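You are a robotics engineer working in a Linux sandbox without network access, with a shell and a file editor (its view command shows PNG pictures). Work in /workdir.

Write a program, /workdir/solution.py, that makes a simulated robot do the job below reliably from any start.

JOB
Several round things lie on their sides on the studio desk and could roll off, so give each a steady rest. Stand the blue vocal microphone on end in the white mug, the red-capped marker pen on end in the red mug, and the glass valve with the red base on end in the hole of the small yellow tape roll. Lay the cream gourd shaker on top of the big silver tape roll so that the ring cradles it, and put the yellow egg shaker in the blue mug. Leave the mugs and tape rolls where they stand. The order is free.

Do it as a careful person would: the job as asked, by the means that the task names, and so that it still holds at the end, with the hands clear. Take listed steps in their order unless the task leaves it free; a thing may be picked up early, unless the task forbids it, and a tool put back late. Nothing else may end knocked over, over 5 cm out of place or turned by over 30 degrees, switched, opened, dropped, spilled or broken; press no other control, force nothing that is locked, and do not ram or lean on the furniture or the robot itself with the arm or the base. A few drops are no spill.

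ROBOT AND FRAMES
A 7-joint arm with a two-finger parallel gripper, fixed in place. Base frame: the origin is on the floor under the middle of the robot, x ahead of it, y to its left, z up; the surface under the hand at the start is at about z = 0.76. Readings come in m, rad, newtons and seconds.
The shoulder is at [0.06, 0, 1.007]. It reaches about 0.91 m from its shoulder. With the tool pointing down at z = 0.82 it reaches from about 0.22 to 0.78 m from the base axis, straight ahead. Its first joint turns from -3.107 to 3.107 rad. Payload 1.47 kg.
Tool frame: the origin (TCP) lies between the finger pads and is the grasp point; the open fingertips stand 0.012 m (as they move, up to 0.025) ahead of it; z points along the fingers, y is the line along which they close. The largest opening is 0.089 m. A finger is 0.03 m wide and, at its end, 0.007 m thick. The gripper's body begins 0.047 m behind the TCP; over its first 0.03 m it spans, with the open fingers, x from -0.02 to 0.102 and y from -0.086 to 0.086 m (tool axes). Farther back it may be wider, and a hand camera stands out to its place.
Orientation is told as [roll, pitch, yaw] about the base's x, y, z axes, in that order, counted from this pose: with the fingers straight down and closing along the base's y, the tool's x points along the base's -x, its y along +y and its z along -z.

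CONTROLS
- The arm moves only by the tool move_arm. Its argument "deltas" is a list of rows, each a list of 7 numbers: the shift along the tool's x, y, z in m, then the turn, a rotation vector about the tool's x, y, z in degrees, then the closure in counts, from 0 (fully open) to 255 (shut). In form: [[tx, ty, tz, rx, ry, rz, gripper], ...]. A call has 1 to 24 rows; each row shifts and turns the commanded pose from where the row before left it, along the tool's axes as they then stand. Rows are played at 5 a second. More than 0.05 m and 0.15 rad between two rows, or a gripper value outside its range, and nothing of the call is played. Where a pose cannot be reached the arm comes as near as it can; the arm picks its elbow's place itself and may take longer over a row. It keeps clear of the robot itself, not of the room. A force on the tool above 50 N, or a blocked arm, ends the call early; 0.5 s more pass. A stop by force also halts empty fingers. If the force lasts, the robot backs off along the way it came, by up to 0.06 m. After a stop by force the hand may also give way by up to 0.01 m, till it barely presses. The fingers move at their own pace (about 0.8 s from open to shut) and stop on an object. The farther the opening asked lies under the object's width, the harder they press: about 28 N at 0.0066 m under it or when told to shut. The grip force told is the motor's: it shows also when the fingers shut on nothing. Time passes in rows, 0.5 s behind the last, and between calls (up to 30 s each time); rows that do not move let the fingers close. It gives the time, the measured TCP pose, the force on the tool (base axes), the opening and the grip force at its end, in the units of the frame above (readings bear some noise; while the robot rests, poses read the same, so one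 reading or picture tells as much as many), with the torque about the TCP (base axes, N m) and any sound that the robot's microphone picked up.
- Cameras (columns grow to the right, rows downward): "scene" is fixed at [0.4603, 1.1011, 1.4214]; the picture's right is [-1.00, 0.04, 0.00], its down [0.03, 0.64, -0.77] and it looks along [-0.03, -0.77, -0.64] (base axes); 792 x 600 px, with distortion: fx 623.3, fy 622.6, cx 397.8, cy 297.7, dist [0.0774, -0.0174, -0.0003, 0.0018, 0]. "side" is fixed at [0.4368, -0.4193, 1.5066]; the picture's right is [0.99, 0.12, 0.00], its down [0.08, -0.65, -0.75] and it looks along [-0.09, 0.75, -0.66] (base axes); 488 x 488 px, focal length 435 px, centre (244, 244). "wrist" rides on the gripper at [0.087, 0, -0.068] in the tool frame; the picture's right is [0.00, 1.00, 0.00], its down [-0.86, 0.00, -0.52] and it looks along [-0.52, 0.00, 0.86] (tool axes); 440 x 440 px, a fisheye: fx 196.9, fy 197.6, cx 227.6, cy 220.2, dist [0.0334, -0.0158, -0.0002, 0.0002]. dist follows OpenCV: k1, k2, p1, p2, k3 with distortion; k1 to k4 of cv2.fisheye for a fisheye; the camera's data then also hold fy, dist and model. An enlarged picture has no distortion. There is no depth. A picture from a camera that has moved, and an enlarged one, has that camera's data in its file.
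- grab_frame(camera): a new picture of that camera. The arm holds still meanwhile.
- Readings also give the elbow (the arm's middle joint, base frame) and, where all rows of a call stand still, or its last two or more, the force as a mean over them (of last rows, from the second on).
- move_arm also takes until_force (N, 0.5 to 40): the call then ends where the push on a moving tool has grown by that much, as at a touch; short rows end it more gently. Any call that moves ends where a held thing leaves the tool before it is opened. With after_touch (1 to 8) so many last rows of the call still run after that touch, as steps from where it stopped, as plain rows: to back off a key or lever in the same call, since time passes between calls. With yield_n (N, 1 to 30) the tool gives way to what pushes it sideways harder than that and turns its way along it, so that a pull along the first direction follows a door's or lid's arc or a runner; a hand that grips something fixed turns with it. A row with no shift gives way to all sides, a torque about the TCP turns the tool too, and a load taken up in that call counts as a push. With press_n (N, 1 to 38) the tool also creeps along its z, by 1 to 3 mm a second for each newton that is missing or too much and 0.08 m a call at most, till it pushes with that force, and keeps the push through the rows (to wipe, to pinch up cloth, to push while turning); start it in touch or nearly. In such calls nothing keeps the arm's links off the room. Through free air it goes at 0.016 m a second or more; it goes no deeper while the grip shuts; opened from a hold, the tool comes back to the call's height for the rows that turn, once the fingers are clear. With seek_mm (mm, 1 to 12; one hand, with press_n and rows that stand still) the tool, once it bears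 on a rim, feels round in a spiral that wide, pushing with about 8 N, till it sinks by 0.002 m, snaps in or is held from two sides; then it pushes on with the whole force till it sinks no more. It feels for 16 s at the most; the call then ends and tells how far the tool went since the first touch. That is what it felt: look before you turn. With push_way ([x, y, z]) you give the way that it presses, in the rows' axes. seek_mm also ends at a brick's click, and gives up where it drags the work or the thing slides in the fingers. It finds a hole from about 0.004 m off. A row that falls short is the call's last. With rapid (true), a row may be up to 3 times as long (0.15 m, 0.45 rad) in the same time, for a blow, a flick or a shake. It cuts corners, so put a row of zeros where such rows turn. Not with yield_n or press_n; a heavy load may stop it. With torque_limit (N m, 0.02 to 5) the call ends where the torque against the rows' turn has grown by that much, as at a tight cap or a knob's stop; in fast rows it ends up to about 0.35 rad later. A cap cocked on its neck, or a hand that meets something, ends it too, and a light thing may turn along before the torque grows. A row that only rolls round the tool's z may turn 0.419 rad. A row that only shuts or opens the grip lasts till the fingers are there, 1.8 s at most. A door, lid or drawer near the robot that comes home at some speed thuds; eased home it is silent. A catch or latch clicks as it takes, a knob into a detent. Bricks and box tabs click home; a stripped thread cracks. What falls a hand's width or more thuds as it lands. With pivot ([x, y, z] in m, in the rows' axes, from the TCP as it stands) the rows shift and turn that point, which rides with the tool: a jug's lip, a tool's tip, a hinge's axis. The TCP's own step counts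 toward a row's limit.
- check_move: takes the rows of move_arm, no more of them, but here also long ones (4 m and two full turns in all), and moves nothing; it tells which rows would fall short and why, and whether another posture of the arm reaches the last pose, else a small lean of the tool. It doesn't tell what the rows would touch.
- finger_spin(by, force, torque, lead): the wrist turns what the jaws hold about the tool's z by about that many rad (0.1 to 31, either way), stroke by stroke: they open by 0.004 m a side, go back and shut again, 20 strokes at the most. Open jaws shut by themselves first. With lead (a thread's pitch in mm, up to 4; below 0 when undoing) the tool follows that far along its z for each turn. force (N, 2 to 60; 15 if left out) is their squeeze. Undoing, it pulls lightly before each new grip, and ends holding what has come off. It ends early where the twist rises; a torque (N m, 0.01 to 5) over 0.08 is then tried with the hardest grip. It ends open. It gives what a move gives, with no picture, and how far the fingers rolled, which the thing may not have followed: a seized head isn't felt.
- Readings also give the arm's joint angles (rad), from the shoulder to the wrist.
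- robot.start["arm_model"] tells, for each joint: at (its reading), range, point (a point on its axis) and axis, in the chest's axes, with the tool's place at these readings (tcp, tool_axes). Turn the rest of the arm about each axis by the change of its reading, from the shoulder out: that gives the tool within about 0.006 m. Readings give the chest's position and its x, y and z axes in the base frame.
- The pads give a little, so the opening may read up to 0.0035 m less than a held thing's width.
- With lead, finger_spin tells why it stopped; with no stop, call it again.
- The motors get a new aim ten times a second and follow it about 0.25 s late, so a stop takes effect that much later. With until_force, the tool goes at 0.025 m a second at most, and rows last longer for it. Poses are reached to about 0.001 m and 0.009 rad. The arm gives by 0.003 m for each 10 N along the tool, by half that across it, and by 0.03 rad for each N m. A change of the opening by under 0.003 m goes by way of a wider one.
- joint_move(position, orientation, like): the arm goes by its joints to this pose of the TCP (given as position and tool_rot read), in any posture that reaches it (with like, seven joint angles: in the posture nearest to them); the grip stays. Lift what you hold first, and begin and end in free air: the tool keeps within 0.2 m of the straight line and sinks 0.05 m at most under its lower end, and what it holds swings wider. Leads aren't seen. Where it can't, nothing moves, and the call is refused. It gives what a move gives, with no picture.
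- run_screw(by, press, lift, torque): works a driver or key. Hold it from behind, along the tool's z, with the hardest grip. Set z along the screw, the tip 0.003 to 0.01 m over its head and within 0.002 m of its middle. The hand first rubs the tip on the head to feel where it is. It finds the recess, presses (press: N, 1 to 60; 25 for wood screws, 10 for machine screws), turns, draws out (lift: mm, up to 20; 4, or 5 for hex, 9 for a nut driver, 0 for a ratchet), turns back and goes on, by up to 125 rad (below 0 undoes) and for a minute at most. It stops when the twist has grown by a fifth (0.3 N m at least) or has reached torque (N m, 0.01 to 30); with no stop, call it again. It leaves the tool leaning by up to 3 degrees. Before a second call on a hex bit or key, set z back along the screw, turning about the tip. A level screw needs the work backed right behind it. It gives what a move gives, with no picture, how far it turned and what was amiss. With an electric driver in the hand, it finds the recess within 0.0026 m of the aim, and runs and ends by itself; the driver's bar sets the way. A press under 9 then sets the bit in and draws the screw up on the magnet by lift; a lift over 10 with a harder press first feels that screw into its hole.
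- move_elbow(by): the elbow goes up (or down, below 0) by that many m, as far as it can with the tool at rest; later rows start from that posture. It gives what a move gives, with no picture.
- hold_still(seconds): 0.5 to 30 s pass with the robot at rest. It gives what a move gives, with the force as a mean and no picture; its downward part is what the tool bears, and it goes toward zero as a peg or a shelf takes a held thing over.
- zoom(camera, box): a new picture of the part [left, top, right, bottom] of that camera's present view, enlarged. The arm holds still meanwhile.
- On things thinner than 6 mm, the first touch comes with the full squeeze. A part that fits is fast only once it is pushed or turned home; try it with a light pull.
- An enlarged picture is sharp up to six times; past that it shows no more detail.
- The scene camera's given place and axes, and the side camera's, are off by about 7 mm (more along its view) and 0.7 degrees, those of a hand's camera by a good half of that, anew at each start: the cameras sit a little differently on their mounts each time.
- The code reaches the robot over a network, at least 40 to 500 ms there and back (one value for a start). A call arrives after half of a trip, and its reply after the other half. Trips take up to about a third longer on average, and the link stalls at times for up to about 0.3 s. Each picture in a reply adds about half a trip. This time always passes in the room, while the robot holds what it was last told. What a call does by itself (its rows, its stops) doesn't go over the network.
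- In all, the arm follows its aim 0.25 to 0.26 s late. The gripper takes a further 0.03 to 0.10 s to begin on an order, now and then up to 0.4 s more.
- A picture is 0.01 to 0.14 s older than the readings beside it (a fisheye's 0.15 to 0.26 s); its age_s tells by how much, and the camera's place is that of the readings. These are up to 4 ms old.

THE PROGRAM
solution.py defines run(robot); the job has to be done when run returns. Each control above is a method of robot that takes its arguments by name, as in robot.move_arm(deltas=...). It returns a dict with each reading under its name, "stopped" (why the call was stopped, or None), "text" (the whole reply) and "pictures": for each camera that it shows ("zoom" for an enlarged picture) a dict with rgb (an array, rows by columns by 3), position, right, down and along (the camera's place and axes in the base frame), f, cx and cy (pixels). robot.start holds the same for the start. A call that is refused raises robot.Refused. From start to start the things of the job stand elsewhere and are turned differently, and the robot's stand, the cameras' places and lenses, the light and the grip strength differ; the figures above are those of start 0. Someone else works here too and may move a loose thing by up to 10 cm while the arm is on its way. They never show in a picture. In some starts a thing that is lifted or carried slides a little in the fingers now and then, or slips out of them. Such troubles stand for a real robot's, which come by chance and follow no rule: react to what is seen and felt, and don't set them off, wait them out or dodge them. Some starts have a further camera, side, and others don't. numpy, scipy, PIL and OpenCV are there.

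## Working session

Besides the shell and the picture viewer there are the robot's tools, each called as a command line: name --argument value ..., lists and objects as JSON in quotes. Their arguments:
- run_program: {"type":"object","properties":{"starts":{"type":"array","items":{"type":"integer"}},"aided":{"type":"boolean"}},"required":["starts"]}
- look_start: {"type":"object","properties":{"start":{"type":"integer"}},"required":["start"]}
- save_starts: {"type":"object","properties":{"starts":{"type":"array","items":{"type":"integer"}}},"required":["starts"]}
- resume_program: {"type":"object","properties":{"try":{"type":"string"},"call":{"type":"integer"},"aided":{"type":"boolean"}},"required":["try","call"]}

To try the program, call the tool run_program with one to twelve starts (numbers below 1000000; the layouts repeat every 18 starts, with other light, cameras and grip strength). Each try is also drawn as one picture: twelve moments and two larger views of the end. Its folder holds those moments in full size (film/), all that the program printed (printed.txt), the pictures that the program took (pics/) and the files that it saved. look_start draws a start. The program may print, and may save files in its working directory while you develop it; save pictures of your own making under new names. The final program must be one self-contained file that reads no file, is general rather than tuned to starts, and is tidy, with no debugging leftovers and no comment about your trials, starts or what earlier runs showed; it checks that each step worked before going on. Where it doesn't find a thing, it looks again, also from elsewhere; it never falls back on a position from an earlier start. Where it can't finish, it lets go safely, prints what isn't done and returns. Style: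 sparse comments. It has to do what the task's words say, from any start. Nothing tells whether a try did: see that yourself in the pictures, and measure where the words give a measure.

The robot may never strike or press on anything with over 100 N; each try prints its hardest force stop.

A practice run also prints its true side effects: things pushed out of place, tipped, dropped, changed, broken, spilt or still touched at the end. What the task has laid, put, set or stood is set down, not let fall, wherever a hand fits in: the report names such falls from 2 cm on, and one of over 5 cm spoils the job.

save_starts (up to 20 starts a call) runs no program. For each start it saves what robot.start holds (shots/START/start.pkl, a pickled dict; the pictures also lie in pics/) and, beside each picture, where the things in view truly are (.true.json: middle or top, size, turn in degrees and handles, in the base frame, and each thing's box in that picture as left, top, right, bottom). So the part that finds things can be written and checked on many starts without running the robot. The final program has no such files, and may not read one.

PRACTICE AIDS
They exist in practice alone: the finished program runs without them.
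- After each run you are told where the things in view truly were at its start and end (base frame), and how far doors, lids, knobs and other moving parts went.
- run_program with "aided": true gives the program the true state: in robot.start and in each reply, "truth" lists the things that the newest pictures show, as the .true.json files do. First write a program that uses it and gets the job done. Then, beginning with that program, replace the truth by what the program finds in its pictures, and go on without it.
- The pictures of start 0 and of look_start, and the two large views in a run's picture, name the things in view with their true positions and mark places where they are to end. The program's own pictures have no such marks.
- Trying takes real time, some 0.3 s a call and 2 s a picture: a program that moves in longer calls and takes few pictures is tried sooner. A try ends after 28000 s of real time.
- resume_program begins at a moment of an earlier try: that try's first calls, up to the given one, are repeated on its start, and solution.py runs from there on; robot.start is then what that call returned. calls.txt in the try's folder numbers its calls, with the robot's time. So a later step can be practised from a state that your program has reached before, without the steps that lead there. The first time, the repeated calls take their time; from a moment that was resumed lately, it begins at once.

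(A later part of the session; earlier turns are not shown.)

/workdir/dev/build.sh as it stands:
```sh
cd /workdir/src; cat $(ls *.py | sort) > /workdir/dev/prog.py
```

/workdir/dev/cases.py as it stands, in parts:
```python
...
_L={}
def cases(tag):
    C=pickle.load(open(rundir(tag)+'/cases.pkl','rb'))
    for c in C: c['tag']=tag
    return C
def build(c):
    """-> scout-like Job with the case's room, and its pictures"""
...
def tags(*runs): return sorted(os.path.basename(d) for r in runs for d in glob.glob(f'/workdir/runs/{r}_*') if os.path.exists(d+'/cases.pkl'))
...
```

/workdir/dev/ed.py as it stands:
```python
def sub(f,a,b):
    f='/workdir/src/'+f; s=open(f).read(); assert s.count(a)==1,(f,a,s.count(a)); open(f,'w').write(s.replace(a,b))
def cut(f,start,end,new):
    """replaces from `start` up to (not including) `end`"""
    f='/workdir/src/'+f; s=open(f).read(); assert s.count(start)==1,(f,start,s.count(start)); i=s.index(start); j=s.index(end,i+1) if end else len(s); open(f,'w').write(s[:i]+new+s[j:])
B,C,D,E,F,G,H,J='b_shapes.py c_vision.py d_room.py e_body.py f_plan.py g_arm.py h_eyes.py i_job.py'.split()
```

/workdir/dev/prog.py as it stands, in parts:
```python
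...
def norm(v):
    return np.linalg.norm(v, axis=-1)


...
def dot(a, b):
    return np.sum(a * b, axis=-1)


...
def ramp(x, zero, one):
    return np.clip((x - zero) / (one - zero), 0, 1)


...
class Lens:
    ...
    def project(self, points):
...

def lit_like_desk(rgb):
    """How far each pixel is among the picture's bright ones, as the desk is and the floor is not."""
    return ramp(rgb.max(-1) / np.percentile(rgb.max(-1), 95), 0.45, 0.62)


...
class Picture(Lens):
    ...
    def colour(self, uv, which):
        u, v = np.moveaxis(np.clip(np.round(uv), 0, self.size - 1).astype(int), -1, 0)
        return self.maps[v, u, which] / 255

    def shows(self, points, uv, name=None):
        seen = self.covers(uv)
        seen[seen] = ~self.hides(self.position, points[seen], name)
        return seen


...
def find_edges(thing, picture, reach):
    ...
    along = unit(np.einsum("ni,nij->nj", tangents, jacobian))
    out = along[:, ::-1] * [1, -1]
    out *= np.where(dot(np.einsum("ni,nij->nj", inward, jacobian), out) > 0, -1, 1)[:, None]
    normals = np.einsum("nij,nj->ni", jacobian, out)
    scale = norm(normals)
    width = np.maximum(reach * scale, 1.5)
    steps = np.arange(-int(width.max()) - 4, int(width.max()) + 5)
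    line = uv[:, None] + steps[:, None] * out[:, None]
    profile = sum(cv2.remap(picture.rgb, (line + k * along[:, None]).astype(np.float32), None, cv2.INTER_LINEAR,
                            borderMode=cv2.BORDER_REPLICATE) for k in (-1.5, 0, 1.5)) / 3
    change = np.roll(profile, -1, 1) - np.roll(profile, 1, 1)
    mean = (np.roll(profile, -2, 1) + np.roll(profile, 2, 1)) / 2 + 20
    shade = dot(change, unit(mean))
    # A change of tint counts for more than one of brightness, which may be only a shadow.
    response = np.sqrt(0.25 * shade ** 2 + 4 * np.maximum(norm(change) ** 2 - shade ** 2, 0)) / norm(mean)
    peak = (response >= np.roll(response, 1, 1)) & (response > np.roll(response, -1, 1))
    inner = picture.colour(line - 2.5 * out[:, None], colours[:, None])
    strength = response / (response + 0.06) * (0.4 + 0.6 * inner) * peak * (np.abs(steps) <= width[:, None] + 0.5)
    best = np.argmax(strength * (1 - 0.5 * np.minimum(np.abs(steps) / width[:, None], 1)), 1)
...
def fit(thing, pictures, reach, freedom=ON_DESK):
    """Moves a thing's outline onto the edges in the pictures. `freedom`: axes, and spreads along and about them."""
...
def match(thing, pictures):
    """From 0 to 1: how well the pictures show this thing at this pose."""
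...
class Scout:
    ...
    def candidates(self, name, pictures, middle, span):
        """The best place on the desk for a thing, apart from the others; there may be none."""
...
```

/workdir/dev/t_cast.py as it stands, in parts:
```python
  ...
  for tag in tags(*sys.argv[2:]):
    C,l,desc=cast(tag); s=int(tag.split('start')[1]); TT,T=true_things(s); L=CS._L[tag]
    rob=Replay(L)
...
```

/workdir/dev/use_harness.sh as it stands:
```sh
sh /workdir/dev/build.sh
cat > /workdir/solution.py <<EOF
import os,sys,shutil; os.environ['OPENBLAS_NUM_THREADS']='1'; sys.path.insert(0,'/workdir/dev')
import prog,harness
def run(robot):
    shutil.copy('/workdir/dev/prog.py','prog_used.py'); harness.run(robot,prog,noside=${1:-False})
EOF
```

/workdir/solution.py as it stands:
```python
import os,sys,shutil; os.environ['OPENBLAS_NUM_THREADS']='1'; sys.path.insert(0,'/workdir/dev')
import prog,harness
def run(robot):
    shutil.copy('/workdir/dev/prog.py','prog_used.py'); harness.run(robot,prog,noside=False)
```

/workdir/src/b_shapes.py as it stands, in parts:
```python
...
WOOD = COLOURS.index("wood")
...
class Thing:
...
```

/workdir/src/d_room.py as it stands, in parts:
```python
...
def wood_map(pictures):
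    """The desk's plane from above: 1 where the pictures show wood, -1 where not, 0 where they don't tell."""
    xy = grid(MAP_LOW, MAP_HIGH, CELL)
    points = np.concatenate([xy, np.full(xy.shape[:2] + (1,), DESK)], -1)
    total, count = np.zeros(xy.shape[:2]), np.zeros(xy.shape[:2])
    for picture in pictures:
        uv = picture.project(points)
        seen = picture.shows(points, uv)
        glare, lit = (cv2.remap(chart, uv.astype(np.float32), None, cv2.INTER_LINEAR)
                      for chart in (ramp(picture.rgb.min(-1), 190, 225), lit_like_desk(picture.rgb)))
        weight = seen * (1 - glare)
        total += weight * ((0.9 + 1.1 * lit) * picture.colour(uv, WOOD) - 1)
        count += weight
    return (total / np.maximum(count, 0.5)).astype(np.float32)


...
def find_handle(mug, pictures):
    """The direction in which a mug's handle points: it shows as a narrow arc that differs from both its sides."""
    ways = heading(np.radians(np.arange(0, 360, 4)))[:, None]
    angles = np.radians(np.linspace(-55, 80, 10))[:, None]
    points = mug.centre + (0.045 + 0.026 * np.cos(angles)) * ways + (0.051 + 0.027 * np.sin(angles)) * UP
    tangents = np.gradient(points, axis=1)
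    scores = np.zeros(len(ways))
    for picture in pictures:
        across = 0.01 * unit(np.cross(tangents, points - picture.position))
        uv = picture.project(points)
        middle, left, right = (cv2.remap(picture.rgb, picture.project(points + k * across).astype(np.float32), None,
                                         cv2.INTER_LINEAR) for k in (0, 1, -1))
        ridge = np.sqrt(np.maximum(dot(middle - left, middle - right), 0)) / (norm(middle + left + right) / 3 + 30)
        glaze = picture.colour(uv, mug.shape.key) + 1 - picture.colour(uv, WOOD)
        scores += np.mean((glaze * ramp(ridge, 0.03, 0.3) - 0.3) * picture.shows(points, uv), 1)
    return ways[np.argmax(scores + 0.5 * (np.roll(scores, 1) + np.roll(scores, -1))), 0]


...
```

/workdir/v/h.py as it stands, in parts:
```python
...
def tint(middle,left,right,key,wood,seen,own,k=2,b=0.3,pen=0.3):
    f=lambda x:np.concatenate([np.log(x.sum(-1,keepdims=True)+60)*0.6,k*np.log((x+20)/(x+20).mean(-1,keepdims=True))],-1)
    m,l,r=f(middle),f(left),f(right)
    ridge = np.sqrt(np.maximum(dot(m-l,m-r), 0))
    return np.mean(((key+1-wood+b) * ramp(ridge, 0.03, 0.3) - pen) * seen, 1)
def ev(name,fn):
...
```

```bash
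cd /workdir; export OPENBLAS_NUM_THREADS=1; sed -i '/^ev(.base/,$d' v/h.py; cat >> v/h.py <<'EOF'
def t2(middle,left,right,key,wood,seen,own,a,hi,b,pen):
    f=lambda x:np.log(x+20)@(np.eye(3)-a/3)
    m,l,r=f(middle),f(left),f(right)
    ridge = np.sqrt(np.maximum(dot(m-l,m-r), 0))
    return np.mean(((key+1-wood+b) * ramp(ridge, hi/10, hi) - pen) * seen, 1)
for prm in ((0.85,0.12,0.6,0.4),(0.85,0.12,1,0.5),(0.85,0.12,1,0.7),(0.8,0.15,1,0.6),(0.85,0.15,1,0.5),(0.85,0.09,1,0.7),(0.85,0.12,2,0.8)): ev(prm,lambda *a:t2(*a,*prm))
EOF
python v/h.py | grep -v "red mug" | cut -c1-110
```

```text
(0.85, 0.12, 0.6, 0.4)
   blue mug 7.36 [(0.58, '135', 0), (2.36, '54', 0), (2.36, '54', 1), (2.59, '134', 0), (2.67, '104', 0)]
   white mug 5.12 [(0.58, '108', 0), (0.78, '134', 0), (1.5, '54', 0), (1.5, '54', 1), (1.65, '112', 0)]
(0.85, 0.12, 1, 0.5)
   blue mug 8.61 [(0.96, '135', 0), (2.73, '54', 0), (2.73, '54', 1), (2.97, '104', 0), (3.04, '134', 0)]
   white mug 6.15 [(1.04, '108', 0), (1.52, '134', 0), (1.92, '112', 0), (2.08, '107', 0), (2.17, '109', 0)]
(0.85, 0.12, 1, 0.7)
   blue mug 8.32 [(1.67, '135', 0), (2.79, '54', 0), (2.79, '54', 1), (2.98, '104', 0), (2.98, '106', 0)]
   white mug 5.72 [(0.77, '108', 0), (1.65, '54', 0), (1.65, '54', 1), (1.7, '134', 0), (1.82, '112', 0)]
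(0.8, 0.15, 1, 0.6)
   blue mug 8.65 [(0.96, '135', 0), (2.59, '104', 0), (2.75, '54', 0), (2.75, '54', 1), (3.41, '106', 0)]
   white mug 5.8 [(0.5, '108', 0), (1.56, '134', 0), (2.05, '109', 0), (2.08, '107', 0), (2.16, '106', 0)]
(0.85, 0.15, 1, 0.5)
   blue mug 8.66 [(0.75, '135', 0), (2.71, '54', 0), (2.71, '54', 1), (3.04, '104', 0), (3.32, '106', 0)]
   white mug 5.88 [(0.92, '108', 0), (1.34, '134', 0), (1.8, '106', 0), (1.89, '112', 0), (2.0, '109', 0)]
(0.85, 0.09, 1, 0.7)
   blue mug 8.21 [(1.92, '135', 0), (2.79, '54', 0), (2.79, '54', 1), (2.94, '104', 0), (3.08, '106', 0)]
   white mug 5.87 [(0.82, '108', 0), (1.7, '54', 0), (1.7, '54', 1), (1.89, '134', 0), (1.94, '112', 0)]
(0.85, 0.12, 2, 0.8)
   blue mug 11.29 [(2.01, '135', 0), (3.62, '54', 0), (3.62, '54', 1), (3.72, '104', 0), (4.12, '106', 0)]
   white mug 8.73 [(2.13, '108', 0), (2.68, '112', 0), (2.76, '106', 0), (2.91, '107', 0), (3.04, '109', 0)]
```

```bash
cd /workdir; export OPENBLAS_NUM_THREADS=1; sed -i '$d' v/h.py; cat >> v/h.py <<'EOF'
for prm in ((0.85,0.12,100,20),(0.85,0.12,100,30),(0.85,0.1,100,25),(0.85,0.12,4,1.3)): ev(prm,lambda *a:t2(*a,*prm))
EOF
python v/h.py | cut -c1-110
```

```text
(0.85, 0.12, 100, 20)
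   red mug 478.65 [(128.0, '139', 0), (188.87, '85', 1), (196.28, '64', 0), (196.28, '64', 1), (201.61, '85', 
   blue mug 275.53 [(57.45, '135', 0), (79.48, '104', 0), (84.01, '54', 0), (84.01, '54', 1), (87.59, '134', 0
   white mug 294.82 [(8.71, '106', 0), (55.48, '107', 0), (57.24, '112', 0), (78.94, '88', 1), (98.28, '71', 0
(0.85, 0.12, 100, 30)
   red mug 470.56 [(143.39, '139', 0), (196.28, '64', 0), (196.28, '64', 1), (214.82, '140', 0), (215.61, '85'
   blue mug 262.83 [(72.45, '135', 0), (75.89, '106', 0), (79.48, '104', 0), (93.17, '54', 0), (93.17, '54', 1
   white mug 286.67 [(50.48, '106', 0), (69.06, '107', 0), (69.94, '88', 1), (74.18, '112', 0), (80.28, '71', 
(0.85, 0.1, 100, 25)
   red mug 454.24 [(122.0, '139', 0), (174.71, '64', 0), (174.71, '64', 1), (187.9, '85', 1), (200.93, '85', 0
   blue mug 260.09 [(70.43, '135', 0), (77.51, '104', 0), (84.12, '54', 0), (84.12, '54', 1), (86.49, '106', 0
   white mug 284.14 [(17.59, '106', 0), (51.7, '107', 0), (53.17, '112', 0), (80.05, '88', 1), (91.52, '71', 0
(0.85, 0.12, 4, 1.3)
   red mug 29.78 [(8.27, '139', 0), (13.15, '85', 0), (13.58, '64', 0), (13.58, '64', 1), (13.95, '85', 1)]
   blue mug 16.5 [(3.52, '135', 0), (5.21, '104', 0), (5.35, '54', 0), (5.35, '54', 1), (5.78, '106', 0)]
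   white mug 14.53 [(3.24, '106', 0), (4.0, '112', 0), (4.16, '107', 0), (4.55, '108', 0), (4.73, '88', 1)]
```

```bash
cd /workdir; export OPENBLAS_NUM_THREADS=1; cat > v/x.py <<'EOF'
import sys; sys.path.insert(0,'/workdir/dev')
from ed import *
cut(D,"""        uv = picture.project(points)
        middle, left, right""","    return ways[np.argmax","""        tint = np.log(picture.rgb + 20)
        tint -= 0.85 * tint.mean(-1, keepdims=True)
        middle, left, right = (sample(tint, picture.project(points + k * across)) for k in (0, 1, -1))
        ridge = np.sqrt(np.maximum(dot(middle - left, middle - right), 0))
        scores += np.mean((ramp(ridge, 0.012, 0.12) - 0.3) * picture.shows(points, picture.project(points)), 1)
""")
sub(D,"""        glare, lit = (cv2.remap(chart, uv.astype(np.float32), None, cv2.INTER_LINEAR)
                      for chart in (ramp(picture.rgb.min(-1), 190, 225), lit_like_desk(picture.rgb)))
        weight = seen * (1 - glare)
        total += weight * ((0.9 + 1.1 * lit) * picture.colour(uv, WOOD) - 1)
""","""        weight = picture.shows(points, uv) * ramp(sample(picture.rgb.min(-1), uv), 225, 190)
        total += weight * ((0.9 + 1.1 * sample(lit_like_desk(picture.rgb), uv)) * picture.colour(uv, WOOD) - 1)
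""")
sub(D,"""        seen = picture.shows(points, uv)
        weight = picture""","""        weight = picture""")
sub(C,"""def lit_like_desk(rgb):""","""def sample(image, uv):
    return cv2.remap(image, uv.astype(np.float32), None, cv2.INTER_LINEAR, borderMode=cv2.BORDER_REPLICATE)


def lit_like_desk(rgb):""")
sub(C,"""    profile = sum(cv2.remap(picture.rgb, (line + k * along[:, None]).astype(np.float32), None, cv2.INTER_LINEAR,
                            borderMode=cv2.BORDER_REPLICATE) for k in (-1.5, 0, 1.5)) / 3
""","""    profile = sum(sample(picture.rgb, line + k * along[:, None]) for k in (-1.5, 0, 1.5)) / 3
""")
EOF
python v/x.py; sh dev/build.sh; sed -n '/^def wood_map/,/^def find_lamp/p;/^def find_handle/,/^def segment/p' src/d_room.py
cat > dev/t_rival.py <<'EOF'
"""For later looks: the true pose's score against the best rival away from it."""
import sys,time,gc; sys.path.insert(0,'/workdir/dev')
from cases import *; import cases as CS
for tag in tags(*sys.argv[1:]):
    CS._L.clear(); gc.collect()
    for c in cases(tag):
        if c['kind']!='find' or not 16<c['call']<260 or not c['res']: continue
        j,p=build(c); n=c['name']; known=Thing(*c['thing']); t=fit(known,p,0.004)
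        if t.score>0.55: continue
        f=[x for x in j.candidates(n,p,known.centre,0.13) if norm(x.centre-t.centre)>0.015]
        if f and f[0].score>0.3: print(tag,c['call'],n,f'true {t.score:.2f} rival {f[0].score:.2f} at {norm(f[0].centre-t.centre)*1000:.0f}',[round(match(f[0],[x]),2) for x in p],flush=True)
EOF
(timeout 570 python dev/t_rival.py 021 023 > v/c1.txt 2>&1 & timeout 570 python dev/t_rival.py 020 027 > v/c2.txt 2>&1; wait); cat v/c1.txt v/c2.txt
```

```text
def wood_map(pictures):
    """The desk's plane from above: 1 where the pictures show wood, -1 where not, 0 where they don't tell."""
    xy = grid(MAP_LOW, MAP_HIGH, CELL)
    points = np.concatenate([xy, np.full(xy.shape[:2] + (1,), DESK)], -1)
    total, count = np.zeros(xy.shape[:2]), np.zeros(xy.shape[:2])
    for picture in pictures:
        uv = picture.project(points)
        weight = picture.shows(points, uv) * ramp(sample(picture.rgb.min(-1), uv), 225, 190)
        total += weight * ((0.9 + 1.1 * sample(lit_like_desk(picture.rgb), uv)) * picture.colour(uv, WOOD) - 1)
        count += weight
    return (total / np.maximum(count, 0.5)).astype(np.float32)


def find_lamp(wood):
def find_handle(mug, pictures):
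    """The direction in which a mug's handle points: it shows as a narrow arc that differs from both its sides."""
    ways = heading(np.radians(np.arange(0, 360, 4)))[:, None]
    angles = np.radians(np.linspace(-55, 80, 10))[:, None]
    points = mug.centre + (0.045 + 0.026 * np.cos(angles)) * ways + (0.051 + 0.027 * np.sin(angles)) * UP
    tangents = np.gradient(points, axis=1)
    scores = np.zeros(len(ways))
    for picture in pictures:
        across = 0.01 * unit(np.cross(tangents, points - picture.position))
        tint = np.log(picture.rgb + 20)
        tint -= 0.85 * tint.mean(-1, keepdims=True)
        middle, left, right = (sample(tint, picture.project(points + k * across)) for k in (0, 1, -1))
        ridge = np.sqrt(np.maximum(dot(middle - left, middle - right), 0))
        scores += np.mean((ramp(ridge, 0.012, 0.12) - 0.3) * picture.shows(points, picture.project(points)), 1)
    return ways[np.argmax(scores + 0.5 * (np.roll(scores, 1) + np.roll(scores, -1))), 0]


def segment_distance(points, a, b):
021_start88 55 gourd true 0.33 rival 0.35 at 73 [0.35, 0.0]
021_start94 53 gourd true 0.49 rival 0.42 at 130 [0.37, 0.44]
023_start106 52 gourd true 0.39 rival 0.32 at 44 [0.32, 0.0]
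023_start109 78 gourd true 0.28 rival 0.31 at 47 [0.31, 0.0]
020_start57 127 white mug true 0.44 rival 0.34 at 78 [0.0, 0.34]
020_start69 59 gourd true 0.47 rival 0.42 at 85 [0.21, 0.56]
027_start138 52 gourd true 0.45 rival 0.31 at 25 [0.29, 0.21]
027_start138 83 gourd true 0.32 rival 0.33 at 127 [0.36, 0.27]
027_start138 198 yellow roll true 0.27 rival 0.32 at 88 [0.0, 0.07, 0.4]
027_start140 49 gourd true 0.40 rival 0.33 at 32 [0.42, 0.14]
```

```bash
cd /workdir; export OPENBLAS_NUM_THREADS=1; sed -i 's|^    C,l,desc=cast(tag); s=int|    import gc; CS._L.clear(); gc.collect()\n&|' dev/t_cast.py; (timeout 570 python dev/t_cast.py 3 021 023 > v/c1.txt 2>&1 & timeout 570 python dev/t_cast.py 4 020 027 > v/c2.txt 2>&1; wait); cat v/c1.txt v/c2.txt | grep -v '| $'; cat v/c[12].txt | wc -l
```

```text
021_start73 wr-1.1/-0.4/169 sc-0.4/+1.0/112 si-0.2/+1.5/124 noside | LOST yellow roll
021_start77 wr-2.4/-1.7/164 sc-1.7/-0.4/99 si-2.2/-0.1/140 | DESK 0.63 -0.005
021_start78 wr-0.0/-0.9/171 sc+0.6/-0.2/103 si+0.3/-2.0/127 noside | WRONG gourd 0.51 10
021_start79 wr-2.1/+0.8/119 sc-2.0/+0.7/135 si-2.4/-0.5/120 noside | find 61 silver roll False 0.31>0.31 0
021_start84 wr-0.4/-0.8/191 sc-0.9/-0.6/110 si+0.5/+0.6/97 noside | LOST yellow roll; find 162 silver roll False 0.26>0.26 0; find 243 silver roll False 0.25>0.25 0
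021_start88 wr-0.7/+0.6/209 sc-0.9/+0.8/118 si+0.6/+0.7/139 noside | WRONG gourd 0.46 14; find 134 white mug False 0.41>0.41 0
023_start102 wr-1.3/-0.3/178 sc-1.0/-0.2/129 si-0.1/+1.7/87 | WRONG gourd 0.57 8; find 142 silver roll True 0.28>0.34 10
023_start106 wr-2.4/+0.7/158 sc-0.4/-0.1/102 si-1.0/-0.6/112 noside | find 131 white mug False 0.50>0.50 0
020_start69 wr-1.2/+1.1/141 sc-1.1/-1.7/88 noside | find 103 silver roll False 0.28>0.28 0
027_start137 wr+2.3/+0.2/119 sc+0.4/+1.7/115 si+0.4/-0.9/138 noside | find 67 silver roll False 0.30>0.30 0
027_start138 wr+1.7/+0.8/133 sc+1.2/+0.2/113 si+1.1/+0.0/87 noside | LOST gourd
027_start140 wr-0.3/+0.7/198 sc-0.9/+1.2/87 si+0.1/+0.4/95 noside | LOST gourd
46
```

```bash
cd /workdir; sh dev/use_harness.sh True
```

```text
(no output)
```

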